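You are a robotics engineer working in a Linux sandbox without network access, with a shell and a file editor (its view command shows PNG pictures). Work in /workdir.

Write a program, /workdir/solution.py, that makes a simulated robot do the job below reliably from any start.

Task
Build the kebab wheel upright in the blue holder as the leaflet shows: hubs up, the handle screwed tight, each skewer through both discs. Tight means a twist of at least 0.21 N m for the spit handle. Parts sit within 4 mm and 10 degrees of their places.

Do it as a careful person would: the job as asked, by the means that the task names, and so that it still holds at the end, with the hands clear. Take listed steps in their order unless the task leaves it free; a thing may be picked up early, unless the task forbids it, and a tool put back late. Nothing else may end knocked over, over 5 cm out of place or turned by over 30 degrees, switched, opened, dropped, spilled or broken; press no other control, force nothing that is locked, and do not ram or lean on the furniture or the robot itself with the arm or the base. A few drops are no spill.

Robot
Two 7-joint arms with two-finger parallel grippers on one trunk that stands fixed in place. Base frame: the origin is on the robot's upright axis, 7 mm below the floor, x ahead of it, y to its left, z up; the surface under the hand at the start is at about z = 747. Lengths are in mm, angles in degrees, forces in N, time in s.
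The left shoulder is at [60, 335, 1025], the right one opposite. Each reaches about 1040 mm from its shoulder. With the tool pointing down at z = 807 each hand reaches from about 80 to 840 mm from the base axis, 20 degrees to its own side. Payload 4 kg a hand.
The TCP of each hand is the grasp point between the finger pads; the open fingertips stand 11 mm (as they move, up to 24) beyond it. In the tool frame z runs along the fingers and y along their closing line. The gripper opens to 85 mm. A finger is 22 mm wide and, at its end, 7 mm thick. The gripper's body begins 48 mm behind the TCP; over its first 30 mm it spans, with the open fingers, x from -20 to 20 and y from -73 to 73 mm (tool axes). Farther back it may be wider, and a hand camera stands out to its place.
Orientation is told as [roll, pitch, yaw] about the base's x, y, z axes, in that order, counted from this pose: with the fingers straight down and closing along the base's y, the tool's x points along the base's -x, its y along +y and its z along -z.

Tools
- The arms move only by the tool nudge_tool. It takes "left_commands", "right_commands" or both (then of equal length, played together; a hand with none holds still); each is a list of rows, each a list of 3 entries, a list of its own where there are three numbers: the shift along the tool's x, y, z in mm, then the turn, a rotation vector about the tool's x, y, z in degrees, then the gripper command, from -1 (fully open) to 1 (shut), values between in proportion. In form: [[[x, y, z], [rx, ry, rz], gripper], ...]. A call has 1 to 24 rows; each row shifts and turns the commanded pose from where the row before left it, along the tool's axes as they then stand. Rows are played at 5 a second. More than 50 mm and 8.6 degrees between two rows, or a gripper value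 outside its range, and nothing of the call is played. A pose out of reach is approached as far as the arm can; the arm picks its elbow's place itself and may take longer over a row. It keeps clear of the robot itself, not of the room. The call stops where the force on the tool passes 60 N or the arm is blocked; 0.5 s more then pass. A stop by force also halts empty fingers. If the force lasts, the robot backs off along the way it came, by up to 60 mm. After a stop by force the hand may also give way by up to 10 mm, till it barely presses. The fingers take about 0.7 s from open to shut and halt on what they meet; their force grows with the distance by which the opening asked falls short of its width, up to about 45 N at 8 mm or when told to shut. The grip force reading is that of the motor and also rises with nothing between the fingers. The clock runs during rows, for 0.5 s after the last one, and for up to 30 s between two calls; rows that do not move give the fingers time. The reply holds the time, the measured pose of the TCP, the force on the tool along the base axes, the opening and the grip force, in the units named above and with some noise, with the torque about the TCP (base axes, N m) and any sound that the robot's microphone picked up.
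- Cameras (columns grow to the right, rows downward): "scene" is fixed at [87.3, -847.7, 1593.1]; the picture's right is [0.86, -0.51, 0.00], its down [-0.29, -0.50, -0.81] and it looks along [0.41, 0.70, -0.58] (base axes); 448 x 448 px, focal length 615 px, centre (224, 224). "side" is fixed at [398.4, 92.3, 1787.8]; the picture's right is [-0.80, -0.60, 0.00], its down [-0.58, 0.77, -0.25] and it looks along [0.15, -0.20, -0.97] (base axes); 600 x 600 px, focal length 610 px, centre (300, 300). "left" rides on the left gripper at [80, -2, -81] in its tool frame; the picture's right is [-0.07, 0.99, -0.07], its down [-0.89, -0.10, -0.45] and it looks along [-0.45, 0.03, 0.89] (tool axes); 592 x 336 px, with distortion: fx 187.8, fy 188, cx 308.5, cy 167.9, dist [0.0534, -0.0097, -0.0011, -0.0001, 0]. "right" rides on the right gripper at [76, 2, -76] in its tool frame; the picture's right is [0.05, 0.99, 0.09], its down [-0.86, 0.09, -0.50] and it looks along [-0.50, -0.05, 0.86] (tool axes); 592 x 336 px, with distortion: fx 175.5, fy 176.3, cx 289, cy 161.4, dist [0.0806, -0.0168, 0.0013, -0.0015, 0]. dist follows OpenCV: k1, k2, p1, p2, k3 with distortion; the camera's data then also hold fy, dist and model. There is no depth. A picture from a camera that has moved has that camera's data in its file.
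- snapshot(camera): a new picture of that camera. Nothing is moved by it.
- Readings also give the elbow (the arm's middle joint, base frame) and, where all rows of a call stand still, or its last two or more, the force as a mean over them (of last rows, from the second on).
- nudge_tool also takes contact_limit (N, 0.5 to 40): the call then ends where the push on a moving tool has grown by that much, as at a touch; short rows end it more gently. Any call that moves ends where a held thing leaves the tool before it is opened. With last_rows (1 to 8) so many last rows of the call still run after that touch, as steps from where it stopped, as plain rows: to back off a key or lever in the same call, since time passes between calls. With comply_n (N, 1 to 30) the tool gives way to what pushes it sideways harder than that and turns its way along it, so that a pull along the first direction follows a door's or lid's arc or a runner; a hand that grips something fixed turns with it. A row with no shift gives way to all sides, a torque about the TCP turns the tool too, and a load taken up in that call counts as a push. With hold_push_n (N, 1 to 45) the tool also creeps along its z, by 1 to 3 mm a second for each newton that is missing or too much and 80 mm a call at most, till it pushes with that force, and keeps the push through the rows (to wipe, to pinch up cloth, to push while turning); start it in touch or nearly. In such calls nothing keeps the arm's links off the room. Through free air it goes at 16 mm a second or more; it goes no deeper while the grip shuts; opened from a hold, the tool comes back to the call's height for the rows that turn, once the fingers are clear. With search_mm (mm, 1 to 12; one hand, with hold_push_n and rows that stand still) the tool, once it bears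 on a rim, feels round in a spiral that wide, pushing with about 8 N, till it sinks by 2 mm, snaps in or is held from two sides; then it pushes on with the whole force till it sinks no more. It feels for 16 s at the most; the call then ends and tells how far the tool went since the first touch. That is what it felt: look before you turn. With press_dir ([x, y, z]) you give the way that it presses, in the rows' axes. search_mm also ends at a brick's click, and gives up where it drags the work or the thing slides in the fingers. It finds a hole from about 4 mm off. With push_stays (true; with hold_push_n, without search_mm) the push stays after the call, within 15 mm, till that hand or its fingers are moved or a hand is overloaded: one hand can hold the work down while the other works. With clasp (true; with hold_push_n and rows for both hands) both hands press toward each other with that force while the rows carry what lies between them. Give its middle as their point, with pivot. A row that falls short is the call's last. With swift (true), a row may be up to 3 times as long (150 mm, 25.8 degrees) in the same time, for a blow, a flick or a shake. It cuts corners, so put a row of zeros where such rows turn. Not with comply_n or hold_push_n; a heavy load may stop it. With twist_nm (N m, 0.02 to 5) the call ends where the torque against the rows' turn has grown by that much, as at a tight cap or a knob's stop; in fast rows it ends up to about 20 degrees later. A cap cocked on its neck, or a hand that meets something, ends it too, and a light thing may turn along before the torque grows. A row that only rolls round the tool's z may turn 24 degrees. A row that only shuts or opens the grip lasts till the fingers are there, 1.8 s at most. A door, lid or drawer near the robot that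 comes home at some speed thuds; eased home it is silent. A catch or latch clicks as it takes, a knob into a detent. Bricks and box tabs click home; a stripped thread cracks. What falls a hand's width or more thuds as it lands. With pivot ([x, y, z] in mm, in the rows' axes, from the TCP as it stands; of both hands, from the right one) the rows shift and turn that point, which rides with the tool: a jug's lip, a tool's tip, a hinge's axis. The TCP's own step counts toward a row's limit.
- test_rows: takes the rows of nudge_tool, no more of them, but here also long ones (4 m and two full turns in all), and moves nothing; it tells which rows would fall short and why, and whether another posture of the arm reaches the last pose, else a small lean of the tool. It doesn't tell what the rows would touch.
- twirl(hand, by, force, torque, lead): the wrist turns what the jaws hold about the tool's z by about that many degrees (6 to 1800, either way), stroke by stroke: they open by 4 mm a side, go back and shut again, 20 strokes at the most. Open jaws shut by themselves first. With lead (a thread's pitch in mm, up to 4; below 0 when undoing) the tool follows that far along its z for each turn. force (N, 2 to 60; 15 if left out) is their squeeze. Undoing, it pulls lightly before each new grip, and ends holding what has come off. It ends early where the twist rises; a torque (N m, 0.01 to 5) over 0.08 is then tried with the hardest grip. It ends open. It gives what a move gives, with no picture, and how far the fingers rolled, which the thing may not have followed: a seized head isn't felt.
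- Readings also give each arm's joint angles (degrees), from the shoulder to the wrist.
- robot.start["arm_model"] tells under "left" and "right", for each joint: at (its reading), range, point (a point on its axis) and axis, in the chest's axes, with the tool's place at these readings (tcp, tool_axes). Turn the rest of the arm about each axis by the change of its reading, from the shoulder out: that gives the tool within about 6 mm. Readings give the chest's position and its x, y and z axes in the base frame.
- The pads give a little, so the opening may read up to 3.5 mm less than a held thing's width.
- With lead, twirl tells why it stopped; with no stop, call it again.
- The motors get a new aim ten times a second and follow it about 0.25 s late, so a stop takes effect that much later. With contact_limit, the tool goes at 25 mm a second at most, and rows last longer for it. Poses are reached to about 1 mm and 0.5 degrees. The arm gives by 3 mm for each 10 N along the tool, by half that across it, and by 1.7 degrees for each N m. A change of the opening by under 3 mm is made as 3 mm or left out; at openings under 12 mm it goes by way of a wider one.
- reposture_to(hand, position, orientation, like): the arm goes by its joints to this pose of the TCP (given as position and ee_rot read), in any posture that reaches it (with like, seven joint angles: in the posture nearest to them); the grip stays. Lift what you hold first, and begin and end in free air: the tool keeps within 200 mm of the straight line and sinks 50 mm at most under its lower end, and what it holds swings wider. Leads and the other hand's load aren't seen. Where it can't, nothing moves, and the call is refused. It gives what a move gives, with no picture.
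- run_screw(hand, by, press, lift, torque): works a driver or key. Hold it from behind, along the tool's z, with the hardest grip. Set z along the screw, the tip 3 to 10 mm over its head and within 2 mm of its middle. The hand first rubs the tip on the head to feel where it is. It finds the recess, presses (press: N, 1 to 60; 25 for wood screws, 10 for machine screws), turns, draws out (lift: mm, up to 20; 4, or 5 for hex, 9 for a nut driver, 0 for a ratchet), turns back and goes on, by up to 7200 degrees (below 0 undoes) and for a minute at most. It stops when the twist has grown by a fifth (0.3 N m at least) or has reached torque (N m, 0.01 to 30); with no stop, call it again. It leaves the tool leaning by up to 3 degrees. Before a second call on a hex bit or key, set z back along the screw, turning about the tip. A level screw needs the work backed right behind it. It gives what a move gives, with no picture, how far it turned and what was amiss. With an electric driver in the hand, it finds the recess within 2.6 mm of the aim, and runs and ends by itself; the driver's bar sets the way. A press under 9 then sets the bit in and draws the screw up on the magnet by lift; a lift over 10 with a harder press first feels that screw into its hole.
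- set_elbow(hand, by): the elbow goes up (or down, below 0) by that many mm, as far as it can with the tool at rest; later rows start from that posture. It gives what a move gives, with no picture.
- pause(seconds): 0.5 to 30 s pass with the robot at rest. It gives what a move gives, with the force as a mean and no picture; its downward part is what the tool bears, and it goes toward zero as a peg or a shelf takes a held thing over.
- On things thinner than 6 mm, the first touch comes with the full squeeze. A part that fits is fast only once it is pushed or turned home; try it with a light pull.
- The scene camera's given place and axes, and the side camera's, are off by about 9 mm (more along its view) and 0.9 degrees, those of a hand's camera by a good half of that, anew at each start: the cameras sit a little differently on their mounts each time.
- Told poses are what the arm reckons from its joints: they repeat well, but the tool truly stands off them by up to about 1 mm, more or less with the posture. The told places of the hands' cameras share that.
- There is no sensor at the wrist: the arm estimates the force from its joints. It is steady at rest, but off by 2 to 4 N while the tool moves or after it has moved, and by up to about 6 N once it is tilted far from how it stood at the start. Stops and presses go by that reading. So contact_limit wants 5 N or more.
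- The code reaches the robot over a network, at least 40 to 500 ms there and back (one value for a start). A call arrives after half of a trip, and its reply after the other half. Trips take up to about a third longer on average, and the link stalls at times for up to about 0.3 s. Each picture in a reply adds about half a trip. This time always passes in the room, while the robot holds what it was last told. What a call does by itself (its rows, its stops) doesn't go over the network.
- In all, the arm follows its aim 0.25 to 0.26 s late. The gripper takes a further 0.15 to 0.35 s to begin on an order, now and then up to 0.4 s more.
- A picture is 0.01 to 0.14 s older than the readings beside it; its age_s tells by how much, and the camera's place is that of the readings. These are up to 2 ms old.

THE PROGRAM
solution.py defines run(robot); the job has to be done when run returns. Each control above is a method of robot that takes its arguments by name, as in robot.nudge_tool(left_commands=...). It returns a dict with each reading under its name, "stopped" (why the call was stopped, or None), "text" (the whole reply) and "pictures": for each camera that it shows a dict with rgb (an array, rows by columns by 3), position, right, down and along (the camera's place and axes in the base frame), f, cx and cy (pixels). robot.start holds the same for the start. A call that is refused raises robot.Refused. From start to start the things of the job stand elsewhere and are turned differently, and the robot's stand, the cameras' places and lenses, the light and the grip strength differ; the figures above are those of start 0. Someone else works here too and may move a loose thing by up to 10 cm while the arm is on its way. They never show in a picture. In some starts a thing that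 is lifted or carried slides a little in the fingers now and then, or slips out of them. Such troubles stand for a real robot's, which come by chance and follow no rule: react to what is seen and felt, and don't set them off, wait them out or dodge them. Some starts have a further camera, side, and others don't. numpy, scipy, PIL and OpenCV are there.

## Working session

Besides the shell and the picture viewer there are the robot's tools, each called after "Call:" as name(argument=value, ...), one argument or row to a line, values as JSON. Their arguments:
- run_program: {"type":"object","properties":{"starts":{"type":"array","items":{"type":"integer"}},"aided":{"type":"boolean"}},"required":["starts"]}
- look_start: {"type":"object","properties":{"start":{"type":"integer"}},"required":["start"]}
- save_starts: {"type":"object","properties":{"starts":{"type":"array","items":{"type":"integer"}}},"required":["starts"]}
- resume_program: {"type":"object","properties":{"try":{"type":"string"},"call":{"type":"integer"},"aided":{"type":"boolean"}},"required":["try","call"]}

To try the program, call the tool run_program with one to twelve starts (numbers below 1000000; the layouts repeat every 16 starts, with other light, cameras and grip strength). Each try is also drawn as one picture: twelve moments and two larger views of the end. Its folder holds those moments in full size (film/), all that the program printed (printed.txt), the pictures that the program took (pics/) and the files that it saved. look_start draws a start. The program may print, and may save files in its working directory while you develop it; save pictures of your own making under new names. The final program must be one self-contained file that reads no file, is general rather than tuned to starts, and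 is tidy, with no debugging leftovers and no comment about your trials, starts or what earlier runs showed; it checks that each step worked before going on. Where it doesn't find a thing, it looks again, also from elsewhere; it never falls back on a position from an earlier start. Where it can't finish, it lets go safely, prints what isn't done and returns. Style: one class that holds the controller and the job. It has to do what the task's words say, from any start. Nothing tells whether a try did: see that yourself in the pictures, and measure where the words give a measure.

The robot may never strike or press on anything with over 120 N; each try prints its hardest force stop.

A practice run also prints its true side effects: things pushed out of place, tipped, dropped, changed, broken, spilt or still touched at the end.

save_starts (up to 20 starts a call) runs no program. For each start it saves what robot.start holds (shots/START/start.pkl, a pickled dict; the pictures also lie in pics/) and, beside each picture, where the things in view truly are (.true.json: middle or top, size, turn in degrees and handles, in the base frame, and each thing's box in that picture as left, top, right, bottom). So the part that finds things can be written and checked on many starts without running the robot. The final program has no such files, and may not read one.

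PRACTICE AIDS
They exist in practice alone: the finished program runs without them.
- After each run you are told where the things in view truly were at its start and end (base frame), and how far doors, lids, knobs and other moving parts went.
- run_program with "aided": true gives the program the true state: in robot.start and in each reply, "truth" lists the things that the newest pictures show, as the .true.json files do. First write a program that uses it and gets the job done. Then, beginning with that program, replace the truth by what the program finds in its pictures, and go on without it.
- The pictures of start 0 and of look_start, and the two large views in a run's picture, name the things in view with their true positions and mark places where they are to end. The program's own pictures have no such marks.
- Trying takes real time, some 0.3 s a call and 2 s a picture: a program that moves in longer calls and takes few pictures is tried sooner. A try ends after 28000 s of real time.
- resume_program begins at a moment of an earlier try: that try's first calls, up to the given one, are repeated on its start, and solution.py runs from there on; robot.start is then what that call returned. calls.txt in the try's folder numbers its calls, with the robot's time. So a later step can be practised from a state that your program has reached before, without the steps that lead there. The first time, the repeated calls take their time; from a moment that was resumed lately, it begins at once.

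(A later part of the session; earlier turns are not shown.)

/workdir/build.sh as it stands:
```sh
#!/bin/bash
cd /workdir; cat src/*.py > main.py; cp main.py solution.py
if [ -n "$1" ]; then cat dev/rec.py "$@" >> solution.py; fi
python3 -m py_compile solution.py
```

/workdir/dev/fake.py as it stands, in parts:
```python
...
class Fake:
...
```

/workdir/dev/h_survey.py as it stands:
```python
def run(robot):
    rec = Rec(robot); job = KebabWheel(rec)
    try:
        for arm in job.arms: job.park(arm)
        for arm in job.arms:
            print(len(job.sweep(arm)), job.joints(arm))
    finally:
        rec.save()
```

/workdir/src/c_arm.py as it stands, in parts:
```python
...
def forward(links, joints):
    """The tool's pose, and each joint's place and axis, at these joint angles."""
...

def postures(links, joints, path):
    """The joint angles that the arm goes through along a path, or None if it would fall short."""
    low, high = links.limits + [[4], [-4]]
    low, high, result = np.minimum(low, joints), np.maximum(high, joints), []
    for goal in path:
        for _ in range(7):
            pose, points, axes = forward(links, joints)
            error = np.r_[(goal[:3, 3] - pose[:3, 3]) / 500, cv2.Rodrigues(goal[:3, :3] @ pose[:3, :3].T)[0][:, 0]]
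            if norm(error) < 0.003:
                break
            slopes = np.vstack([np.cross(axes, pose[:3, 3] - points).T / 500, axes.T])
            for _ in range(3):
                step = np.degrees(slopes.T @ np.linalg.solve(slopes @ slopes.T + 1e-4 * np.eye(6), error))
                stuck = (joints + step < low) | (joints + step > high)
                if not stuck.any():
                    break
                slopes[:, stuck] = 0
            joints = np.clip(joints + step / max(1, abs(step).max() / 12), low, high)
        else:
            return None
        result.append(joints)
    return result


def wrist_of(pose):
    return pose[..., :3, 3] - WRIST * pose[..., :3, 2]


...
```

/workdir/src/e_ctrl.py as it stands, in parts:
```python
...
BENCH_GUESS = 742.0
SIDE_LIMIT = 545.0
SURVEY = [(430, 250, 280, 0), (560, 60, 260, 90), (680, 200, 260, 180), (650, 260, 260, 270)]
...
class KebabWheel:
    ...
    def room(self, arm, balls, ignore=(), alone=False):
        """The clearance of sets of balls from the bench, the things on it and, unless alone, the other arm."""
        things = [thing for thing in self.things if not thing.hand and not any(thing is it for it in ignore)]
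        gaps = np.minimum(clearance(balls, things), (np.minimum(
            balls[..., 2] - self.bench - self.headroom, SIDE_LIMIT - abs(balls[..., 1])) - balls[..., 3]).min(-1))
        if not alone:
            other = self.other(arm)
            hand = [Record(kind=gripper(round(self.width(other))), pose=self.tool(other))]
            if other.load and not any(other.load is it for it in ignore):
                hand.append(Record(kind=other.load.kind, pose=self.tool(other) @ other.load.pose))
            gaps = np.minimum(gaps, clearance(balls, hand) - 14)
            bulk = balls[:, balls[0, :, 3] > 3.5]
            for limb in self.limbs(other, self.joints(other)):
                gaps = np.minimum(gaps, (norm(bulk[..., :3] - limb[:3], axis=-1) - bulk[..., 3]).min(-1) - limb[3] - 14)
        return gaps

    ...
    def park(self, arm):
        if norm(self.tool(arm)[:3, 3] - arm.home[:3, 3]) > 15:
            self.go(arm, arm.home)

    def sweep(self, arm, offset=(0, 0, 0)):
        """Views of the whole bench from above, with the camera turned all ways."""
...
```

View /workdir/start0/pics/000_scene.png

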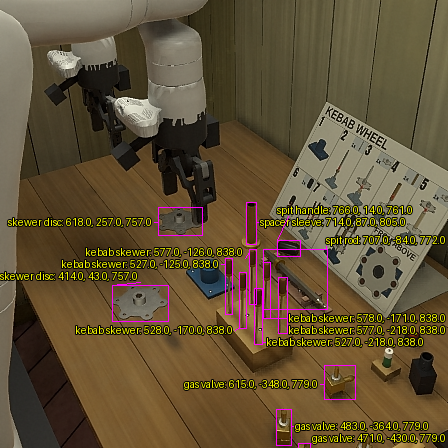

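View /workdir/start0/pics/000_side.png

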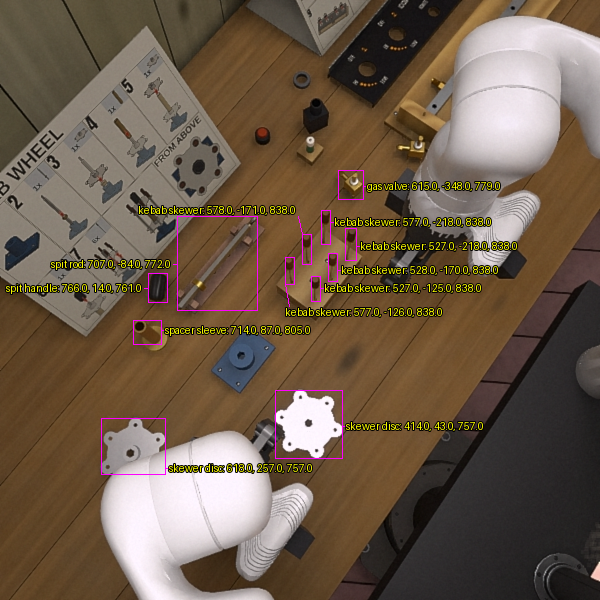

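```bash
cd /workdir && ls view p pics runs/004_start1 runs/004_start1/pics | head -150; cat dev/crop.py dev/vis1.py dev/cal2.py; cat shots/0/pics/*scene*.true.json | head -120
```

```text
p:
0.png
1.png
10.png
11.png
12.png
13.png
14.png
15.png
16.png
17.png
18.png
19.png
2.png
20.png
21.png
22.png
23.png
24.png
25.png
26.png
27.png
28.png
29.png
3.png
30.png
31.png
32.png
33.png
34.png
35.png
36.png
37.png
38.png
39.png
4.png
40.png
41.png
42.png
43.png
44.png
45.png
46.png
47.png
48.png
49.png
5.png
50.png
51.png
52.png
6.png
7.png
8.png
9.png

pics:

runs/004_start1:
calls.txt
film
film.png
log.pkl
pics
printed.txt
solution.py

runs/004_start1/pics:
000_left.json
000_left.png
000_right.json
000_right.png
000_scene.json
000_scene.png
000_side.json
000_side.png
006_left.json
006_left.png
007_scene.json
007_scene.png
008_side.json
008_side.png
010_left.json
010_left.png
013_left.json
013_left.png
016_left.json
016_left.png
017_right.json
017_right.png
021_left.json
021_left.png
022_right.json
022_right.png
026_left.json
026_left.png
027_right.json
027_right.png
030_left.json
030_left.png
031_right.json
031_right.png
035_left.json
035_left.png
047_left.json
047_left.png
049_left.json
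049_left.png
051_left.json
051_left.png
054_left.json
054_left.png
057_left.json
057_left.png
059_left.json
059_left.png
062_left.json
062_left.png
064_left.json
064_left.png
070_left.json
070_left.png
072_left.json
072_left.png
074_left.json
074_left.png
077_left.json
077_left.png
082_left.json
082_left.png
085_left.json
085_left.png
087_left.json
087_left.png
090_left.json
090_left.png
092_left.json
092_left.png
098_left.json
098_left.png
100_left.json
100_left.png
105_left.json
105_left.png
110_right.json
110_right.png
112_right.json
112_right.png
115_right.json
115_right.png
117_right.json
import sys, cv2, numpy as np
# usage: crop.py out cols scale file:x0,y0,w,h ...
out,cols,sc=sys.argv[1],int(sys.argv[2]),float(sys.argv[3]); ims=[]
for a in sys.argv[4:]:
    f,*r=a.split(':'); im=cv2.imread(f)
    if r: x,y,w,h=map(int,r[0].split(',')); im=im[y:y+h,x:x+w]
    im=cv2.resize(im,None,fx=sc,fy=sc,interpolation=cv2.INTER_CUBIC if sc>=1 else cv2.INTER_AREA)
    cv2.putText(im,f.split('/')[-1][:-4],(4,16),0,0.5,(0,255,255),1); ims.append(im)
H=max(i.shape[0] for i in ims); W=max(i.shape[1] for i in ims)
ims=[np.pad(i,((0,H-i.shape[0]),(0,W-i.shape[1]),(0,0))) for i in ims]
while len(ims)%cols: ims.append(ims[0]*0)
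cv2.imwrite(out,np.vstack([np.hstack(ims[k:k+cols]) for k in range(0,len(ims),cols)]))
import pickle,sys
exec(open('/workdir/src/a_geom.py').read())
np.set_printoptions(suppress=True,linewidth=170,precision=2)
from scipy.optimize import least_squares
from scipy.spatial import cKDTree
def campose(pic):
    T=shift(pic['position']);u,_,vt=np.linalg.svd(np.column_stack([pic['right'],pic['down'],pic['along']]));T[:3,:3]=u@vt;return T
def toolpose(r,h):
    T=shift(r[h+'_position']);T[:3,:3]=Rotation.from_euler('xyz',r[h+'_ee_rot'],degrees=True).as_matrix()@np.diag([-1.,1,-1]);return T
def mkview(pic):
    return Record(img=cv2.GaussianBlur(pic['rgb'].astype(np.float32),(0,0),0.6),rgb=pic['rgb'],told=campose(pic),pose=campose(pic),K=np.array([pic['f'],pic.get('fy',pic['f']),pic['cx'],pic['cy']]),dist=pic.get('dist',np.zeros(5)))
def project(v,P):
    q=(P-v.pose[:3,3])@v.pose[:3,:3];z=np.maximum(q[...,2],1)
    x,y=q[...,0]/z,q[...,1]/z;k1,k2,p1,p2,k3=v.dist;r=np.minimum(x*x+y*y,4);g=1+r*(k1+r*(k2+r*k3))
    return np.stack([v.K[2]+v.K[0]*(x*g+2*p1*x*y+p2*(r+2*x*x)),v.K[3]+v.K[1]*(y*g+p1*(r+2*y*y)+2*p2*x*y)],-1)
def hidden(eye,P,things):
    out=np.zeros(len(P),bool)
    for solids,pose in things:
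        b=inv(pose);p=moved(b,P);d=moved(b,eye)-p
        for s in solids:
            num=-(p@s.planes[:,:3].T+s.planes[:,3]+0.05);den=d@s.planes[:,:3].T
            t=num/np.where(abs(den)<1e-9,1e-9,den)
            out|=np.maximum(np.where(den<=-1e-9,t,0).max(1),0)<np.where(den>-1e-9,t,1).min(1)
    return out
FING=[solid(grid([-13,13],[s*39,s*60],[-30,15])) for s in (1,-1)]+[solid(grid([-22,22],[-78,78],[-85,-18]))]
def outline(v,sh,pose,occ):
    e=moved(inv(pose),v.pose[:3,3])-sh.points;a=(e*sh.first).sum(1)>0;b=(e*sh.second).sum(1)>0
    i=np.flatnonzero((a!=b)|(sh.sharp&a));P=moved(pose,sh.points[i]);px=project(v,P)
    ok=~hidden(v.pose[:3,3],P,[(sh.solids,pose)]+occ)&(px>6).all(1)&(px<np.array(v.img.shape[1::-1])-7).all(1)
    i,P,px=i[ok],P[ok],px[ok];t=unit(project(v,P+0.1*sh.tangents[i]@pose[:3,:3].T)-px)
    return i,P,px,t@[[0,1],[-1,0]]
def match(v,px,n,reach):
    s=np.arange(-reach-1,reach+1.01,0.5);t=n@[[0,1],[-1,0]]
    prof=sum(cv2.remap(v.img,(px[:,None]+s[None,:,None]*n[:,None]+k*t[:,None]).astype(np.float32),None,cv2.INTER_CUBIC) for k in(-1,0,1))/3
    g=norm(prof[:,2:]-prof[:,:-2],axis=2);s=s[2:-2];c=g[:,1:-1];pk=(c>=g[:,2:])&(c>g[:,:-2])
    k=(pk*np.minimum(c,25)*np.exp(-0.5*(s/(0.6*reach))**2)).argmax(1);r=np.arange(len(px))
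    a,b,c=g[r,k],g[r,k+1],g[r,k+2]
    return s[k]+0.25*(a-c)/np.minimum(a-2*b+c,-1e-6)*pk[r,k],pk[r,k]*np.clip((b-3)/12,0,1)
def draw(v,items,sc=3,size=(150,130),gam=0.8):
    pts=np.vstack([outline(v,sh,pose,getattr(v,'occ',[]))[2] for sh,pose in items]);c=(pts.min(0)+pts.max(0))/2 if len(pts) else np.array([296,168]);o=c-np.array(size)/2
    im=cv2.warpAffine(v.rgb[...,::-1],np.array([[sc,0,-o[0]*sc],[0,sc,-o[1]*sc]]),(int(size[0]*sc),int(size[1]*sc)),flags=cv2.INTER_CUBIC)
    im=(255*(im/255.)**gam).astype(np.uint8)
    for p in (pts-o)*sc: cv2.circle(im,(round(p[0]),round(p[1])),0 if sc<3 else 1,(0,0,255),-1)
    return im
def sheet(ims,cols,f='view/a.png'):
    ims=list(ims)
    while len(ims)%cols: ims.append(ims[0]*0)
    cv2.imwrite(f,np.vstack([np.hstack(ims[k:k+cols]) for k in range(0,len(ims),cols)]))
def icp(build,x,sig,reaches=(8,5,3,2,2),eps=None,verbose=True):
    """build(x) -> list of (view, shape, pose); finite-difference Gauss-Newton on edge distances."""
    x=np.array(x,float);x0=x.copy();sig=np.array(sig,float)
    for reach in reaches:
        obs=[]
        for v,sh,pose in build(x):
            i,P,px,n=outline(v,sh,pose,getattr(v,'occ',[]))
            if len(i)<3: obs.append(None);continue
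            d,w=match(v,px,n,reach);obs.append((np.hstack([sh.points[i],3*(sh.first[i]+sh.second[i])]),px+d[:,None]*n,n,w,sh,i))
        def res(x):
            out=[]
            for (v,sh,pose),o in zip(build(x),obs):
                if o is None: continue
                if sh is o[4]: i=o[5]
                else:
                    if not hasattr(sh,'tree'): sh.tree=cKDTree(np.hstack([sh.points,3*(sh.first+sh.second)]))
                    i=sh.tree.query(o[0])[1]
                out.append(((project(v,moved(pose,sh.points[i]))-o[1])*o[2]).sum(1))
            return np.concatenate(out)
        r=res(x);w=np.concatenate([o[3] for o in obs if o is not None])
        J=np.column_stack([(res(x+0.01*e)-r)/0.01 if s>1e-6 else r*0 for e,s in zip(np.eye(len(x)),sig)]);dx=x*0
        for it in range(6):
            W=w/(1+((r+J@dx)/(reach/4))**2)/1.0**2
            A=J.T@(J*W[:,None])+np.diag(1/np.maximum(sig,1e-6)**2);dx=np.linalg.solve(A,-J.T@(W*r)-(x-x0)/np.maximum(sig,1e-6)**2)
        x=x+dx
        if verbose: print(reach,'med',np.median(abs(r+J@dx)[w>0.5]).round(3),len(r),(w>0.5).mean().round(2))
    return x,np.sqrt(np.diag(inv(A)))
def P6(x): return shift(x[:3])@turn(x[3:6])
def with_(v,**k): return Record(**{**v.__dict__,**k})
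def rect(v,o,u,w,ur,vr,sc,g=10,gam=0.8):
    U,V=np.meshgrid(np.arange(ur[0],ur[1],1/sc),np.arange(vr[0],vr[1],1/sc))
    px=project(v,np.array(o)+U[...,None]*np.array(u)+V[...,None]*np.array(w)).astype(np.float32)
    im=cv2.remap(v.rgb,px,None,cv2.INTER_CUBIC)[...,::-1]; im=(255*(im/255.)**gam).astype(np.uint8).copy()
    ov=im.copy()
    for a in range(int(np.ceil(ur[0]/g))*g,ur[1],g):
        x=int((a-ur[0])*sc);cv2.line(ov,(x,0),(x,9999),(0,255,0),1)
    for a in range(int(np.ceil(vr[0]/g))*g,vr[1],g):
        x=int((a-vr[0])*sc);cv2.line(ov,(0,x),(9999,x),(0,255,0),1)
    im=cv2.addWeighted(im,0.8,ov,0.2,0)
    for a in range(int(np.ceil(ur[0]/g/2))*g*2,ur[1],g*2): cv2.putText(im,str(a),(int((a-ur[0])*sc)-8,10),0,0.35,(0,0,255),1)
    for a in range(int(np.ceil(vr[0]/g/2))*g*2,vr[1],g*2): cv2.putText(im,str(a),(0,int((a-vr[0])*sc)+4),0,0.35,(0,0,255),1)
    return im
def lin(v): v.img=cv2.GaussianBlur((128*(v.rgb/128.)**2.2).astype(np.float32)/2.2*2,(0,0),0.6);return v
exec(open('dev/vis1.py').read())
log=pickle.load(open('runs/004_start1/log.pkl','rb'));c=pickle.load(open('dev/cal1.pkl','rb'));M=c['M']
GAM=float(sys.argv[1])
@lru_cache(50)
def holder(a,b,t,r,h,k):
    return shape([grid([-a,a],[-b,b],[0,t]),lathe((r,t),(r,h))],[(ring(k,h,6,phase=30),Z),(ring(r+.01,t+.01),Z)])
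@lru_cache(50)
def disc(R,t,L,l,hr,hub,H,k):
    at=[L*toward(60*i)[:2] for i in range(6)]
    return shape([lathe((R,0),(R,t),sides=60),lathe((hub,t),(hub,H))]+[lathe((l,0),(l,t),at=a,sides=24) for a in at],[(ring(k,H,6),Z),(ring(hub+.01,t+.01),Z)]+[(ring(hr,t,16,at=a),Z) for a in at])
@lru_cache(50)
def block(a,b,h): return shape([grid([-a,a],[-b,b],[0,h])],step=3)
V=[]
for d in log:
    if d['tag'] in('holder','disc','handle'):
        v=mkview(d['pictures'][d['cam']]);v.img=cv2.GaussianBlur((128*(v.rgb/128.)**GAM).astype(np.float32)/GAM,(0,0),0.6);v.h=d['cam'];v.tool=v.told@inv(M[v.h]);v.occ=[(FING,v.tool)];V.append(v)
def mount(x,h):
    k=10 if h=='left' else 16
    return shift(x[k:k+3])@M[h]@turn(x[k+3:k+6])
N=47
def build(x):
    sh=holder(*x[4:10]);pose=shift(x[:3])@turn(Z*x[3]);out=[];ds=disc(*x[28:36])
    items=[(sh,pose),(ds,shift([*x[36:38],x[2]])@turn(Z*x[38])),(ds,shift([*x[39:41],x[2]])@turn(Z*x[41])),(block(*x[42:45]),shift([*x[45:47],x[2]])@turn(Z*x[3]))]
    for j,v in enumerate(V):
        k=22+3*(v.h=='right');e=x[N+6*j:N+6+6*j]
        w=with_(v,K=v.K+x[[k,k,k+1,k+2]],pose=shift(e[:3])@turn(e[3:],v.tool[:3,3])@v.tool@mount(x,v.h),occ=v.occ+[(sh.solids,pose)])
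        out+=[(w,*it) for it in items]
    return out
x=np.r_[534,105,741,0.2,32,50,8,20,45,7.1,c['x'][10:22],np.zeros(6),[44,2,47,10,3,11,19,7.3],424,251,-144,571,256,65,[45,70,50],522,-90,np.zeros(6*len(V))]
x[38]+=0;x[41]+=0
if len(sys.argv)>2:
    x[38]+=30;x[41]+=30
mk=lambda g,i,t,r:np.r_[[10]*4,[0,0,0,0,g,g],([3]*3+[.4]*3)*2,[i]*6,[g]*8,[5]*6,[5]*5,([t]*3+[r]*3)*len(V)]
x,_=icp(build,x,mk(.3,0,0,0),(8,8,6,4,3),verbose=False)
x,e=icp(build,x,mk(.5,0,.3,.03),(3,2))
def show(): print(x[:10],x[10:16],x[16:22],x[22:28],x[28:36],x[36:N],x[N:].reshape(-1,6).std(0),abs(x[N:].reshape(-1,6)).max(0),sep='\n')
show()
B=build(x);sheet([draw(B[i][0],[B[i][1:]],sc=2.5,size=(180,160)) for i in (0,4*8+2,4*9+2,4*10+2,4*11+2,4*17+3,4*19+3,4*24+2)],4)
x,e=icp(build,x,mk(.5,3,.3,.03),(2,2));show();print(e[:28])
pickle.dump({'M':M,'mount':{h:mount(x,h) for h in M},'x':x},open('dev/cal2.pkl','wb'))
{"time_s": 0.0, "things": [{"name": "spit rod", "centre": [707.0, -84.0, 772.0], "size": [26.0, 26.0, 212.0], "yaw": -1.0, "tilt": 90, "foot_top_z": [754.0, 789.0], "box": [263, 249, 327, 309]}, {"name": "skewer disc", "centre": [414.0, 43.0, 757.0], "size": [113.0, 106.0, 19.0], "yaw": 84.0, "tilt": 0, "foot_top_z": [747.0, 766.0], "box": [112, 285, 168, 321]}, {"name": "skewer disc", "centre": [618.0, 257.0, 757.0], "size": [113.0, 106.0, 19.0], "yaw": -114.0, "tilt": 0, "foot_top_z": [747.0, 766.0], "box": [158, 207, 202, 235]}, {"name": "spacer sleeve", "centre": [714.0, 87.0, 805.0], "size": [22.0, 22.0, 100.0], "yaw": -91.0, "tilt": 0, "foot_top_z": [755.0, 855.0], "box": [246, 202, 256, 244]}, {"name": "kebab skewer", "centre": [527.0, -125.0, 838.0], "size": [13.0, 13.0, 170.0], "yaw": -91.0, "tilt": 1, "foot_top_z": [753.0, 923.0], "box": [225, 258, 232, 314]}, {"name": "kebab skewer",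 "centre": [577.0, -126.0, 838.0], "size": [13.0, 13.0, 170.0], "yaw": -91.0, "tilt": 1, "foot_top_z": [753.0, 923.0], "box": [249, 249, 256, 304]}, {"name": "kebab skewer", "centre": [528.0, -170.0, 838.0], "size": [13.0, 13.0, 170.0], "yaw": -91.0, "tilt": 1, "foot_top_z": [753.0, 923.0], "box": [239, 272, 246, 328]}, {"name": "kebab skewer", "centre": [578.0, -171.0, 838.0], "size": [13.0, 13.0, 170.0], "yaw": -91.0, "tilt": 1, "foot_top_z": [753.0, 923.0], "box": [263, 262, 270, 318]}, {"name": "kebab skewer", "centre": [527.0, -218.0, 838.0], "size": [13.0, 13.0, 170.0], "yaw": -91.0, "tilt": 1, "foot_top_z": [753.0, 923.0], "box": [254, 288, 262, 344]}, {"name": "kebab skewer", "centre": [577.0, -218.0, 838.0], "size": [13.0, 13.0, 170.0], "yaw": -91.0, "tilt": 1, "foot_top_z": [753.0, 923.0], "box": [278, 277, 287, 333]}, {"name": "spit handle", "centre": [766.0, 14.0, 761.0], "size": [28.0, 28.0, 45.0], "yaw": -58.0, "tilt": 90, "foot_top_z": [747.0, 775.0], "box": [277, 240, 300, 256]}, {"name": "gas valve", "centre": [483.0, -364.0, 779.0], "size": [22.0, 51.0, 64.0], "yaw": -38.0, "tilt": 0, "foot_top_z": [747.0, 811.0], "box": [276, 409, 291, 445]}, {"name": "gas valve", "centre": [615.0, -348.0, 779.0], "size": [22.0, 51.0, 64.0], "yaw": -100.0, "tilt": 0, "foot_top_z": [747.0, 811.0], "box": [324, 365, 355, 399]}, {"name": "gas valve", "centre": [471.0, -430.0, 779.0], "size": [22.0, 51.0, 64.0], "yaw": -58.0, "tilt": 0, "foot_top_z": [747.0, 811.0], "box": [298, 443, 310, 448]}]}
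```

```bash
cd /workdir && ls view && python3 dev/crop.py view/a.png 6 0.5 $(for i in $(seq 0 52); do echo p/$i.png; done | head -54) && python3 -c "
import cv2;print(cv2.imread('view/a.png').shape)"
```

```text
a.png
b.png
m_left.png
m_scene0.png
m_scene1.png
m_side0.png
m_side1.png
side0.png
(2700, 1800, 3)
```

```bash
cd /workdir && python3 dev/crop.py view/a.png 4 0.75 p/0.png p/3.png p/5.png p/6.png p/9.png p/10.png p/14.png p/16.png p/20.png p/24.png p/27.png p/30.png p/35.png p/38.png p/41.png p/44.png p/46.png p/48.png p/50.png p/52.png
```

```text
(no output)
```

View /workdir/view/a.png

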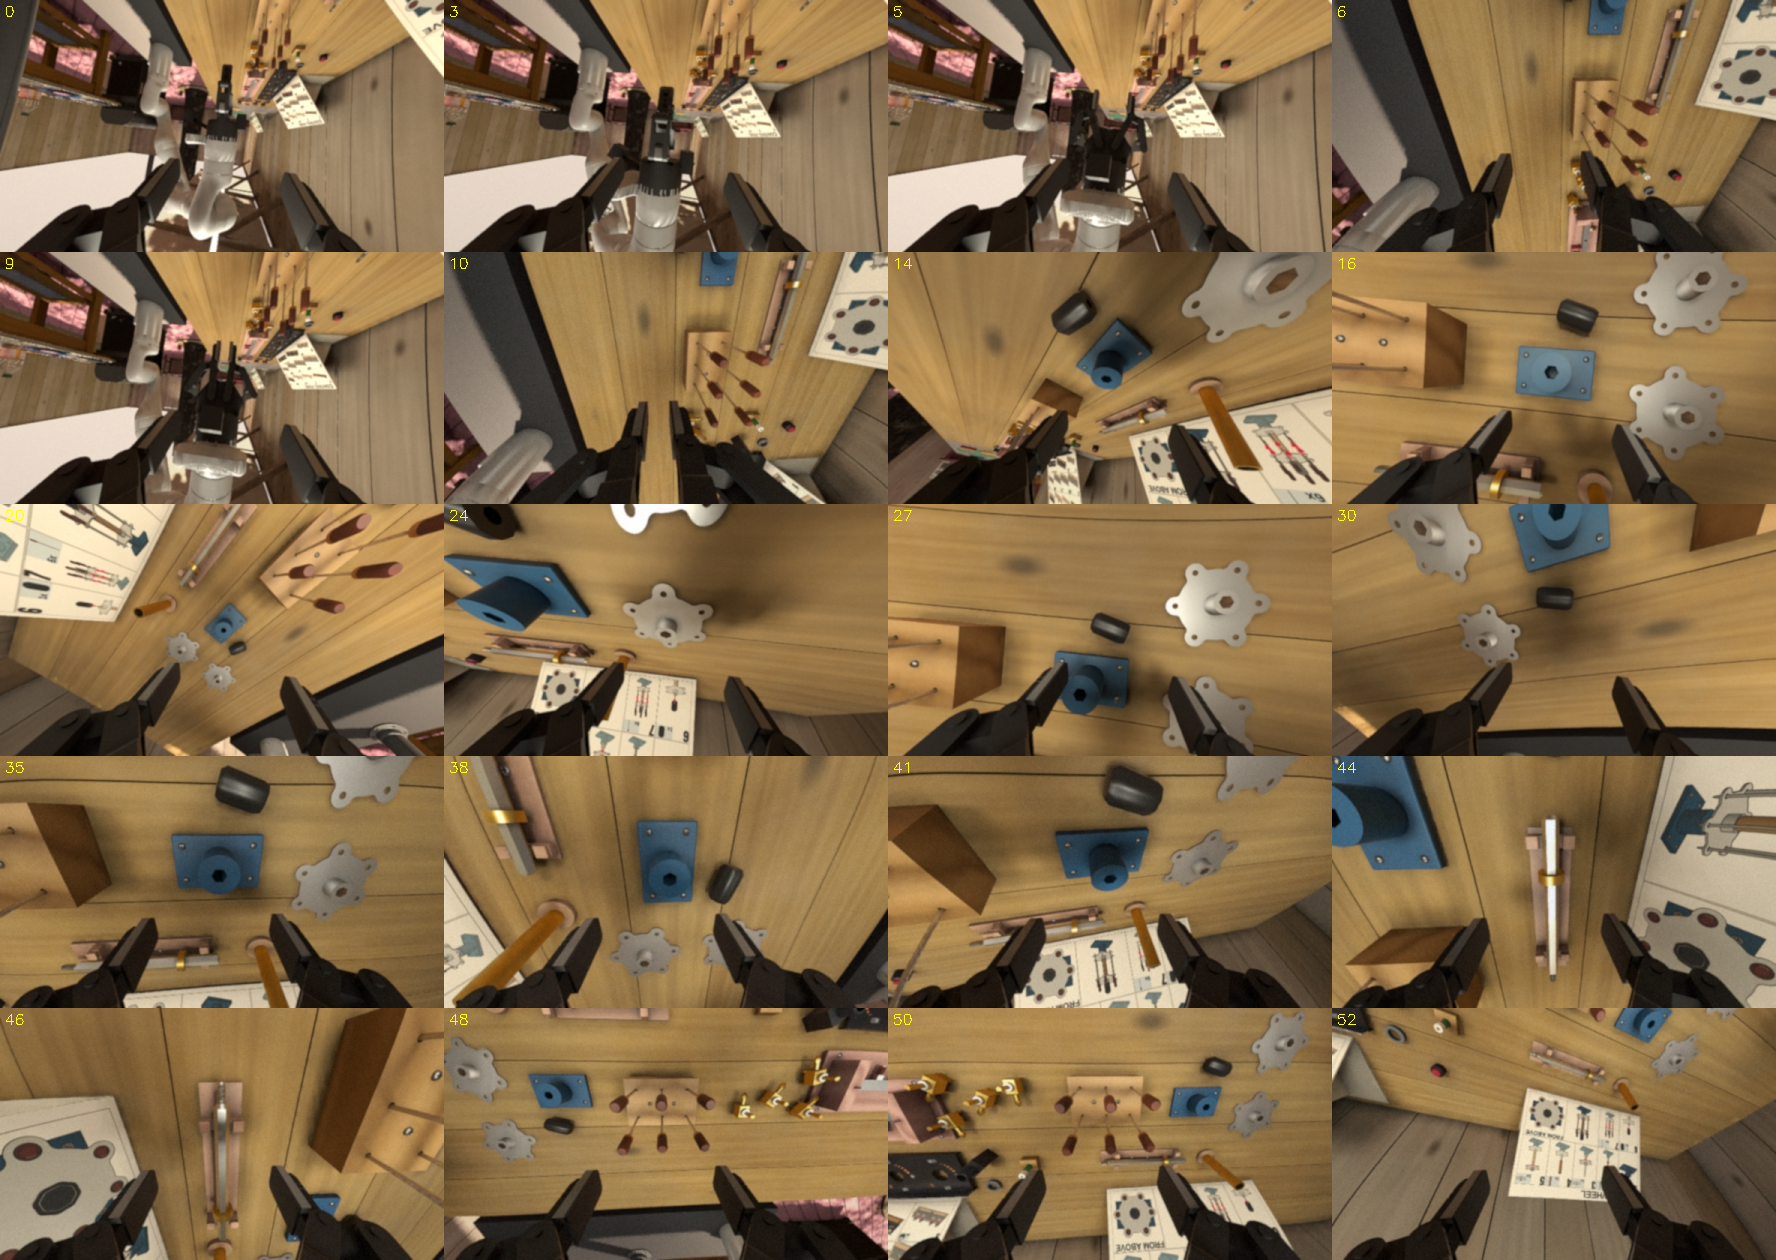

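```bash
cd /workdir && python3 - <<'E'
import pickle,numpy as np
np.set_printoptions(suppress=True,precision=2,linewidth=200)
s=pickle.load(open('shots/0/start.pkl','rb'))
for h in ('left','right'):
    m=s['arm_model'][h]
    for k,v in m.items(): print(h,k,np.array(v).tolist())
for k in range(20):
    s=pickle.load(open(f'shots/{k}/start.pkl','rb'))
    print(k,s['left_position'],s['left_ee_rot'],s['left_joint angles'],'|',s['right_position'],s['right_ee_rot'],s['right_joint angles'], list(s['pictures']))
E
cat runs/004_start1/printed.txt | head -40; sed -n 1,30p runs/004_start1/calls.txt
```

```text
left at [0.74, 16.82, -33.11, 83.7, 9.14, 82.09, 145.94]
left range [[-175.0, 175.0], [-126.0, 126.0], [-175.0, 175.0], [2.0, 145.0], [-175.0, 175.0], [-117.0, 117.0], [-175.0, 175.0]]
left point [[60.0, 330.0, -128.4], [60.1, 335.4, 0.0], [121.0, 341.0, 201.4], [178.5, 334.9, 403.8], [346.4, 214.2, 376.5], [433.3, 155.4, 362.1], [433.4, 155.0, 194.6]]
left axis [[0.0, 0.0, -1.0], [0.0129, 0.9999, 0.0], [0.2894, -0.0037, 0.9572], [0.5337, 0.8308, -0.1581], [0.8216, -0.5536, -0.1359], [0.5587, 0.8294, -0.0007], [0.0011, -0.0016, -1.0]]
left slides [False, False, False, False, False, False, False]
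left tcp [433.5, 154.8, 52.6]
left tool_axes [[-1.0, -0.0016, -0.0011], [-0.0016, 1.0, -0.0016], [0.0011, -0.0016, -1.0]]
right at [-4.34, 13.42, -34.71, 80.97, 7.6, 87.93, 150.12]
right range [[-175.0, 175.0], [-126.0, 126.0], [-175.0, 175.0], [2.0, 145.0], [-175.0, 175.0], [-117.0, 117.0], [-175.0, 175.0]]
right point [[60.0, -330.0, -128.4], [59.6, -335.4, 0.0], [107.8, -345.4, 204.6], [153.4, -343.6, 410.1], [330.8, -234.3, 403.5], [422.5, -181.3, 399.7], [422.4, -181.1, 232.3]]
right axis [[0.0, 0.0, 1.0], [0.0757, 0.9971, 0.0], [-0.2314, 0.0176, -0.9727], [-0.4901, 0.8616, 0.1321], [-0.8663, -0.4983, 0.0357], [-0.4986, 0.8668, 0.0], [-0.0003, -0.0002, 1.0]]
right slides [False, False, False, False, False, False, False]
right tcp [422.5, -181.1, 90.2]
right tool_axes [[-1.0, -0.0005, -0.0003], [-0.0005, 1.0, 0.0002], [0.0003, 0.0002, -1.0]]
0 [433.5, 154.9, 1077.5] [-0.1, -0.1, 0.1] [0.7, 16.8, -33.1, 83.7, 9.1, 82.1, 145.9] | [422.4, -181.2, 1115.0] [0.0, 0.0, 0.0] [-4.3, 13.4, -34.7, 81.0, 7.6, 87.9, 150.1] ['scene', 'right', 'left', 'side']
1 [479.8, 255.7, 1067.9] [0.0, 0.0, 0.1] [-34.1, 36.0, -80.2, 81.9, 35.4, 90.9, 136.7] | [431.3, -157.3, 1139.9] [-0.1, 0.0, 0.2] [-2.7, 17.0, -39.6, 73.1, 10.8, 93.7, 145.2] ['scene', 'right', 'left', 'side']
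2 [431.1, 160.4, 1075.5] [0.0, 0.0, 0.0] [-2.4, 16.9, -36.5, 84.6, 10.0, 81.9, 145.6] | [408.5, -210.5, 1092.5] [0.0, -0.1, 0.2] [-15.6, 11.1, -42.1, 88.5, 7.5, 83.1, 153.3] ['scene', 'right', 'left', 'side']
3 [447.1, 108.2, 1045.9] [0.0, 0.0, 0.1] [7.1, 22.7, -33.7, 82.1, 12.6, 79.0, 138.7] | [481.6, -252.1, 1049.9] [0.0, 0.0, 0.0] [-23.6, 24.3, -51.2, 84.5, 19.0, 80.3, 151.7] ['scene', 'right', 'left', 'side']
4 [437.2, 142.2, 1087.4] [-0.1, 0.1, -0.1] [0.2, 18.7, -37.2, 80.3, 11.2, 84.7, 143.1] | [397.9, -230.6, 1112.0] [0.0, 0.0, 0.0] [-41.8, 18.9, -78.9, 87.3, 18.5, 88.9, 143.1] ['scene', 'right', 'left', 'side']
5 [421.5, 183.6, 1093.6] [0.0, -0.1, 0.0] [-7.9, 14.0, -38.7, 84.8, 8.8, 84.1, 149.1] | [475.1, -264.8, 1076.3] [0.0, -0.1, -0.1] [-34.6, 30.4, -72.7, 81.8, 28.9, 88.5, 143.5] ['scene', 'right', 'left', 'side']
6 [459.5, 9.6, 1152.0] [0.0, 0.0, 0.0] [38.5, 29.3, 0.0, 47.9, 0.0, 102.9, 141.4] | [476.3, -407.4, 1073.2] [0.0, 0.0, -0.1] [33.5, 23.7, 66.8, 84.6, -21.7, 85.9, -147.0] ['scene', 'right', 'left', 'side']
7 [496.3, 220.7, 1050.6] [0.0, 0.0, 0.0] [-10.8, 24.0, -38.0, 80.5, 14.7, 80.4, 152.8] | [422.1, -182.7, 1086.5] [0.0, -0.1, 0.0] [-9.2, 14.7, -40.9, 85.8, 9.7, 83.0, 148.1] ['scene', 'right', 'left', 'side']
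8 [425.6, 174.2, 1117.4] [0.0, 0.1, 0.0] [-5.5, 14.9, -38.4, 79.4, 9.1, 88.9, 147.9] | [411.5, -204.4, 1082.8] [0.1, 0.0, 0.1] [-27.7, 17.4, -62.9, 88.9, 15.5, 83.1, 144.1] ['scene', 'right', 'left', 'side']
9 [448.9, 99.7, 1114.1] [0.0, 0.0, 0.0] [16.1, 20.7, -22.4, 70.1, 7.7, 90.6, 142.9] | [467.1, -278.4, 1060.8] [-0.1, 0.0, 0.2] [-29.9, 21.7, -53.6, 86.1, 17.6, 81.0, 155.8] ['scene', 'right', 'left', 'side']
10 [441.8, 129.1, 1059.6] [-0.1, 0.1, 0.1] [3.9, 20.3, -34.1, 82.8, 11.3, 80.3, 141.7] | [469.7, -273.8, 1087.9] [0.0, -0.1, 0.0] [-37.6, 31.2, -77.4, 81.2, 30.4, 91.1, 142.9] ['scene', 'right', 'left', 'side']
11 [488.2, 240.1, 1070.9] [0.1, -0.2, 0.2] [-26.6, 29.4, -64.1, 79.6, 26.4, 86.9, 144.0] | [313.2, -569.9, 1072.7] [0.0, 0.0, -0.1] [-39.4, 5.4, 4.7, 95.9, -0.4, 78.7, -135.9] ['scene', 'right', 'left', 'side']
12 [431.3, 159.4, 1114.3] [-0.1, -0.1, 0.1] [-5.4, 17.2, -42.2, 78.1, 11.5, 88.8, 144.2] | [415.9, -196.3, 1134.3] [0.0, -0.1, 0.0] [-11.7, 12.5, -41.5, 79.4, 8.3, 91.1, 151.0] ['scene', 'right', 'left', 'side']
13 [432.4, 155.8, 1136.2] [0.0, 0.0, -0.1] [2.0, 16.0, -32.4, 73.8, 8.5, 92.6, 147.1] | [417.1, -193.2, 1141.5] [-0.1, 0.0, 0.0] [-10.9, 13.0, -41.7, 77.5, 8.7, 92.7, 150.3] ['scene', 'right', 'left', 'side']
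14 [420.4, 187.1, 1141.1] [0.0, 0.0, 0.0] [-3.6, 12.5, -32.9, 76.9, 6.8, 92.5, 151.6] | [471.7, -269.9, 1066.1] [0.0, 0.0, 0.0] [-28.3, 22.5, -53.7, 84.3, 18.1, 82.4, 154.3] ['scene', 'right', 'left', 'side']
15 [513.9, 178.7, 1043.0] [-0.1, -0.3, -0.1] [-6.4, 29.0, -41.5, 76.1, 19.0, 81.6, 146.0] | [460.2, -289.1, 1094.0] [0.0, -0.1, 0.0] [-42.3, 32.8, -83.9, 82.1, 32.7, 93.3, 141.7] ['scene', 'right', 'left', 'side']
16 [420.2, 186.1, 1137.7] [0.0, 0.0, 0.0] [-8.0, 13.4, -39.3, 77.5, 8.4, 92.0, 149.8] | [483.4, -250.4, 1069.9] [0.1, -0.1, -0.1] [-30.2, 30.0, -67.9, 81.0, 27.6, 87.0, 143.7] ['scene', 'right', 'left', 'side']
17 [493.2, 229.8, 1046.9] [0.0, -0.1, 0.1] [-26.0, 33.0, -67.2, 81.7, 30.3, 84.9, 139.6] | [498.5, -215.8, 1053.2] [0.0, 0.0, 0.0] [-16.7, 27.7, -50.5, 79.2, 21.2, 82.8, 146.8] ['scene', 'right', 'left', 'side']
18 [450.2, 94.1, 1100.5] [0.0, 0.0, 0.1] [16.1, 21.5, -23.4, 71.6, 8.4, 88.5, 141.7] | [469.8, -273.5, 1066.2] [0.0, -0.1, 0.0] [-37.4, 30.7, -74.5, 84.6, 29.6, 86.8, 143.5] ['scene', 'right', 'left', 'side']
19 [442.8, 122.8, 1061.3] [0.0, 0.1, 0.0] [2.2, 21.7, -38.6, 81.7, 13.5, 81.3, 139.2] | [468.8, -276.2, 1057.8] [0.0, -0.1, 0.0] [-38.0, 30.9, -74.5, 86.1, 29.8, 85.4, 143.4] ['scene', 'right', 'left', 'side']
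left hand would fall short: row 1 (row 1: joint 4, 6 at its end (1 is at the shoulder); short by 279.0 mm and 0.0 degrees; no clear posture reaches the last pose from here)
{'stopped': None, 'text': 'every row is in reach', 'every row is in reach': '', 'truth': [{'name': 'spit rod', 'centre': [676.0, 0.0, 765.0], 'size': [26.0, 26.0, 212.0], 'yaw': 0.0, 'tilt': 90, 'foot_top_z': [748.0, 783.0]}, {'name': 'skewer disc', 'centre': [424.0, 251.0, 750.0], 'size': [113.0, 106.0, 19.0], 'yaw': -144.0, 'tilt': 0, 'foot_top_z': [741.0, 760.0]}, {'name': 'skewer disc', 'centre': [571.0, 256.0, 750.0], 'size': [113.0, 106.0, 19.0], 'yaw': 65.0, 'tilt': 0, 'foot_top_z': [741.0, 760.0]}, {'name': 'spacer sleeve', 'centre': [680.0, 171.0, 799.0], 'size': [22.0, 22.0, 100.0], 'yaw': -90.0, 'tilt': 0, 'foot_top_z': [749.0, 849.0]}, {'name': 'kebab skewer', 'centre': [497.0, -44.0, 832.0], 'size': [13.0, 13.0, 170.0], 'yaw': -90.0, 'tilt': 1, 'foot_top_z': [747.0, 917.0]}, {'name': 'kebab skewer', 'centre': [547.0, -44.0, 832.0], 'size': [13.0, 13.0, 170.0], 'yaw': -90.0, 'tilt': 1, 'foot_top_z': [747.0, 917.0]}, {'name': 'kebab skewer', 'centre': [497.0, -89.0, 832.0], 'size': [13.0, 13.0, 170.0], 'yaw': -90.0, 'tilt': 1, 'foot_top_z': [747.0, 917.0]}, {'name': 'kebab skewer', 'centre': [547.0, -89.0, 832.0], 'size': [13.0, 13.0, 170.0], 'yaw': -90.0, 'tilt': 1, 'foot_top_z': [747.0, 917.0]}, {'name': 'kebab skewer', 'centre': [498.0, -136.0, 832.0], 'size': [13.0, 13.0, 170.0], 'yaw': -90.0, 'tilt': 1, 'foot_top_z': [747.0, 917.0]}, {'name': 'kebab skewer', 'centre': [548.0, -136.0, 832.0], 'size': [13.0, 13.0, 170.0], 'yaw': -90.0, 'tilt': 1, 'foot_top_z': [747.0, 917.0]}, {'name': 'spit handle', 'centre': [465.0, 126.0, 755.0], 'size': [28.0, 28.0, 45.0], 'yaw': 73.0, 'tilt': 90, 'foot_top_z':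 [741.0, 769.0]}, {'name': 'gas valve', 'centre': [510.0, -259.0, 773.0], 'size': [22.0, 51.0, 64.0], 'yaw': -88.0, 'tilt': 0, 'foot_top_z': [741.0, 805.0]}, {'name': 'gas valve', 'centre': [531.0, -322.0, 773.0], 'size': [22.0, 51.0, 64.0], 'yaw': -121.0, 'tilt': 0, 'foot_top_z': [741.0, 805.0]}, {'name': 'gas valve', 'centre': [505.0, -399.0, 773.0], 'size': [22.0, 51.0, 64.0], 'yaw': -127.0, 'tilt': 0, 'foot_top_z': [741.0, 805.0]}], 'pictures': {}}
move right [ 420.  -60. 1000.] err [-0.1  0.5  0.1] [-0.1 -0.   0.3] [ 11.  26. -39.  87.  17.  72. 128.]
move left [ 444.8  134.5 1173.4] err [-0.8  -0.14  0.22] [0.1 0.2 0. ] [ -12.   93. -175.   98.   77.  111.  176.]
move left [ 439.9   65.  1096.6] err [ 0.33  0.36 -0.38] [-0.  -0.2 -0. ] [  -4.  104. -172.  109.   86.  109.  175.]
move right [ 420.  -60. 1000.] err [0.2 0.2 0.4] [ 0.1  0.2 -0.4] [ 24.  23. -19.  88.   7.  71.  46.]
move right [ 420.  -60. 1000.] err [-0.2  0.3 -0.5] [-0.2 -0.2  0.2] [ 24.  23. -19.  88.   8.  70.  46.]
-0.3 55.1 0.1
move right [ 420.  -60. 1000.] err [0.  0.  0.4] [0.5 0.  0.2] [ 24.  23. -19.  88.   7.  70.  47.]
0.3 30.3 0.0
move right [ 420.  -60. 1000.] err [-0.3 -0.5 -0.3] [-0.2  0.1 -0.2] [ 24.  23. -19.  88.   8.  71.  46.]
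0.6 17.0 0.0
move right [ 420.  -60. 1000.] err [ 0.2  0.2 -0.1] [-0.2  0.1 -0.2] [ 24.  23. -19.  88.   8.  71.  46.]
1 0.0 22.3
move right [ 420.  -60. 1000.] err [0.  0.  0.7] [ 0.3 -0.3  0.2] [ 24.  23. -19.  88.   8.  70.  47.]
move left [ 444.8  134.5 1173.4] err [-0.8  -1.24  0.02] [0.2 0.2 0.2] [ -12.   93. -176.   98.   77.  112.  175.]
move right [ 400. -250. 1080.] err [-0.4 -0.4  0.2] [-0.3  0.2  0. ] [-10.   7. -26.  94.   3.  80. 153.]
move right [ 399.8 -250.2 1080.2] err [-0.2 -0.2  0. ] [-0.   0.  -0.1] [-10.   7. -26.  94.   3.  80. 153.]
move right [ 399.8 -250.2 1080.2] err [-0.2 -0.1  0. ] [0. 0. 0.] [-10.   7. -26.  94.   3.  80. 153.]
move right [ 399.4 -250.5 1080.2] err [0.2 0.1 0. ] [0. 0. 0.] [-10.   7. -26.  94.   3.  80. 153.]
move right [ 399.2 -250.8 1080.2] err [0.4 0.4 0. ] [0. 0. 0.] [-10.   7. -26.  94.   3.  80. 153.]
move right [ 400.1 -249.9 1080.2] err [-0.5 -0.5  0. ] [0. 0. 0.] [-10.   7. -26.  94.   3.  80. 153.]
move left [ 450.  200. 1000.] err [2.1 0.4 0.1] [-0.3 -0.5 -0.1] [ -33.   74. -127.  111.   72.  100.  144.]
move left [540.  128.6 857.9] err [-0.25  0.05 -1.26] [ 0.1  0.4 -0.1] [ -26.   90. -110.  110.   97.   88.  147.]
move left [561.8 120.2 843.8] err [-0.08 -0.53  1.19] [ 0.  -0.3  0.2] [-10.  81. -98.  81.  82.  99. 108.]
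move left [582.3 119.2 817.3] err [ 0.44  0.53 -0.17] [ 0.1  0.1 -0.2] [ -1.  82. -86.  48.  67. 106. 131.]
move left [533.4 132.3 843.8] err [-0.62  0.23 -0.7 ] [0. 0. 0.] [-13.  67. -80.  88.  67.  82.  39.]
move left [512.7 100.4 843.8] err [ 0.27 -0.02  1.1 ] [ 0.2 -0.1  0.2] [ -6.  58. -66.  89.  55.  70. -49.]
move left [544.6  79.7 843.8] err [ 0.22 -0.03 -0.31] [-0.1  0.  -0.1] [   4.   52.  -46.   80.   39.   64. -125.]
move left [540.5  65.7 983.1] err [-0.48 -0.17 -0.21] [-0.1 -0.1  0.2] [ -1.  54. -76.  67.  52.  92. -12.]
move left [507.2 130.8 983.1] err [ 0.45 -0.1   0.09] [ 0.1  0.2 -0.1] [-13.  62. -97.  80.  62. 100. 108.]
move left [507.6 130.7 983.2] err [ 0.  -0.1  0. ] [0. 0. 0.] [-13.  62. -97.  80.  62. 100. 108.]
move left [615.5 269.2 900. ] err [-0.29  0.33 -0.6 ] [-0.2 -0.2 -0.1] [-10.  72. -73.  38.  55. 113. 152.]
move left [615.5 269.2 784.7] err [0.01 0.03 0.36] [0.1 0.1 0.2] [-12.  80. -70.  45.  58. 102. 149.]
move left [582.5 270.2 815.8] err [ 0.77 -0.03 -0.11] [ 0.1  0.1 -0.2] [-31.  64. -74.  98.  75.  68. 118.]
move left [551.5 270.9 822. ] err [-0.73 -0.63  0.1 ] [-0.3 -0.1 -0. ] [-35.  60. -72. 124. 107.  59.  82.]
move left [553.  276.  812.8] err [0.47 0.64 0.09] [-0.   0.1  0.2] [-30.  64. -72.  93.  64.  72.  25.]
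move left [553.5 276.6 900. ] err [-0.4 -0.8 -0.4] [ 0.  -0.1 -0.1] [-30.  58. -77.  88.  56.  80.  30.]
move left [454.7 144.3 900. ] err [-0.25  0.08 -0.4 ] [ 0.1  0.1 -0.1] [-18.  56. -83. 100.  57.  79.  34.]
move left [454.7 144.3 841. ] err [ 0.15  0.58 -0.32] [-0.  -0.1  0.1] [-16.  61. -78. 104.  63.  73.  30.]
1 0.2 s test_rows
2 0.4 s test_rows
3 2.6 s nudge_tool
4 6.8 s nudge_tool
5 7.0 s snapshot
6 7.4 s snapshot
7 7.8 s snapshot
8 9.6 s nudge_tool
9 9.9 s snapshot
10 13.5 s nudge_tool
11 13.8 s snapshot
12 15.3 s nudge_tool
13 17.0 s pause
14 17.3 s snapshot
15 17.6 s snapshot
16 19.1 s nudge_tool
17 20.8 s pause
18 21.1 s snapshot
19 21.5 s snapshot
20 23.0 s nudge_tool
21 24.7 s pause
22 25.0 s snapshot
23 25.4 s snapshot
24 27.4 s nudge_tool
25 29.1 s pause
26 29.3 s snapshot
27 29.7 s snapshot
28 31.2 s nudge_tool
29 33.1 s nudge_tool
30 33.3 s snapshot
```

```bash
cd /workdir && python3 - <<'E'
import re
s=open('src/c_arm.py').read()
a=s.index('def postures'); b=s.index('def wrist_of')
s=s[:a]+'''def postures(links, joints, path, margin=5):
    """The joint angles that the arm goes through along a path, or None if it would reach an end of its range."""
    low, high = links.limits + [[margin], [-margin]]
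    low, high, result = np.minimum(low, joints - 1), np.maximum(high, joints + 1), []
    for goal in path:
        for _ in range(8):
            pose, points, axes = forward(links, joints)
            error = np.r_[(goal[:3, 3] - pose[:3, 3]) / 500, cv2.Rodrigues(goal[:3, :3] @ pose[:3, :3].T)[0][:, 0]]
            if norm(error) < 0.003:
                break
            slopes = np.vstack([np.cross(axes, pose[:3, 3] - points).T / 500, axes.T])
            step = np.degrees(slopes.T @ np.linalg.solve(slopes @ slopes.T + 1e-4 * np.eye(6), error))
            joints = joints + step / max(1, abs(step).max() / 12)
        else:
            return None
        if (joints < low).any() or (joints > high).any():
            return None
        result.append(joints)
    return result


'''+s[b:]
open('src/c_arm.py','w').write(s)
s=open('src/e_ctrl.py').read()
s=s.replace("SIDE_LIMIT - abs(balls[..., 1])","LEFT_WALL - balls[..., 1]").replace("SIDE_LIMIT = 545.0","LEFT_WALL = 545.0")
open('src/e_ctrl.py','w').write(s)
E
./build.sh dev/h_survey.py && cat > dev/t_sweep.py <<'E'
exec(open('/workdir/dev/fake.py').read())
import time
np.set_printoptions(suppress=True,precision=0,linewidth=200)
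for k in range(20):
    f=Fake(k);j=f.job;t=time.time()
    try:
        for arm in j.arms: j.park(arm)
        print(k,[(len(j.sweep(arm)),j.joints(arm)) for arm in j.arms],f.n,f.rows,round(time.time()-t,1))
    except Trouble as e: print(k,e)
E
python3 dev/t_sweep.py
```

```text
0 [(4, array([ -6.,   5., -14.,  96.,   1.,  79., 137.])), (4, array([ -8.,   5., -16.,  96.,   2.,  79., 137.]))] 14 193 0.4
1 [(4, array([-52.,  16., -75.,  95.,  16.,  81., 120.])), (4, array([-11.,   5., -20.,  96.,   2.,  78., 136.]))] 14 194 0.4
2 [(4, array([ -9.,   5., -17.,  96.,   2.,  79., 137.])), (4, array([-15.,   6., -23.,  96.,   2.,  79., 136.]))] 14 193 0.4
3 [(4, array([ -6.,   5., -14.,  96.,   1.,  79., 137.])), (4, array([-24.,   7., -34.,  96.,   4.,  79., 134.]))] 14 195 0.4
4 [(4, array([ -9.,   5., -18.,  96.,   2.,  78., 137.])), (4, array([-42.,  10., -57.,  96.,   9.,  79., 129.]))] 14 194 0.4
5 [(4, array([-11.,   5., -20.,  96.,   2.,  78., 136.])), (4, array([-43.,  11., -59.,  95.,   9.,  79., 128.]))] 14 192 0.4
6 [(4, array([ 22.,   4.,  17.,  97.,  -1.,  79., 140.])), (3, array([ 19.,   4.,  14.,  97.,  -1.,  78., 140.]))] 15 233 0.5
7 [(4, array([-13.,   6., -22.,  96.,   2.,  79., 136.])), (4, array([-13.,   6., -22.,  96.,   2.,  79., 136.]))] 14 192 0.4
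8 [(4, array([-11.,   5., -19.,  96.,   2.,  79., 136.])), (4, array([-30.,   7., -42.,  96.,   5.,  79., 133.]))] 14 193 0.4
9 [(4, array([  3.,   5.,  -3.,  97.,   0.,  79., 138.])), (4, array([-26.,   7., -36.,  96.,   4.,  79., 134.]))] 14 197 0.4
10 [(4, array([ -7.,   5., -15.,  96.,   1.,  78., 137.])), (4, array([-47.,  12., -65.,  95.,  11.,  80., 126.]))] 14 193 0.4
11 [(4, array([-36.,   9., -49.,  96.,   7.,  79., 131.])), (4, array([-12.,   6., -20.,  96.,   2.,  79., 136.]))] 16 234 0.5
12 [(4, array([-14.,   6., -22.,  96.,   2.,  79., 136.])), (4, array([-14.,   6., -22.,  96.,   2.,  79., 136.]))] 14 193 0.5
13 [(4, array([ -6.,   5., -13.,  96.,   1.,  79., 137.])), (4, array([-14.,   6., -22.,  96.,   2.,  79., 136.]))] 14 194 0.5
14 [(4, array([ -7.,   5., -15.,  96.,   1.,  79., 137.])), (4, array([-26.,   7., -36.,  96.,   4.,  79., 134.]))] 14 192 0.4
15 [(4, array([-16.,   6., -25.,  96.,   3.,  79., 136.])), (4, array([-52.,  16., -74.,  95.,  15.,  81., 121.]))] 14 193 0.4
16 [(4, array([-12.,   6., -20.,  96.,   2.,  79., 136.])), (4, array([-40.,   9., -54.,  96.,   8.,  79., 130.]))] 14 191 0.4
17 [(4, array([-41.,  10., -55.,  96.,   8.,  79., 129.])), (4, array([-24.,   7., -34.,  96.,   4.,  79., 134.]))] 14 192 0.4
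18 [(4, array([  3.,   5.,  -4.,  97.,   0.,  78., 138.])), (4, array([-45.,  11., -61.,  95.,  10.,  79., 127.]))] 14 196 0.4
19 [(4, array([-11.,   5., -19.,  96.,   2.,  79., 136.])), (4, array([-45.,  11., -61.,  95.,  10.,  79., 127.]))] 14 195 0.4
```

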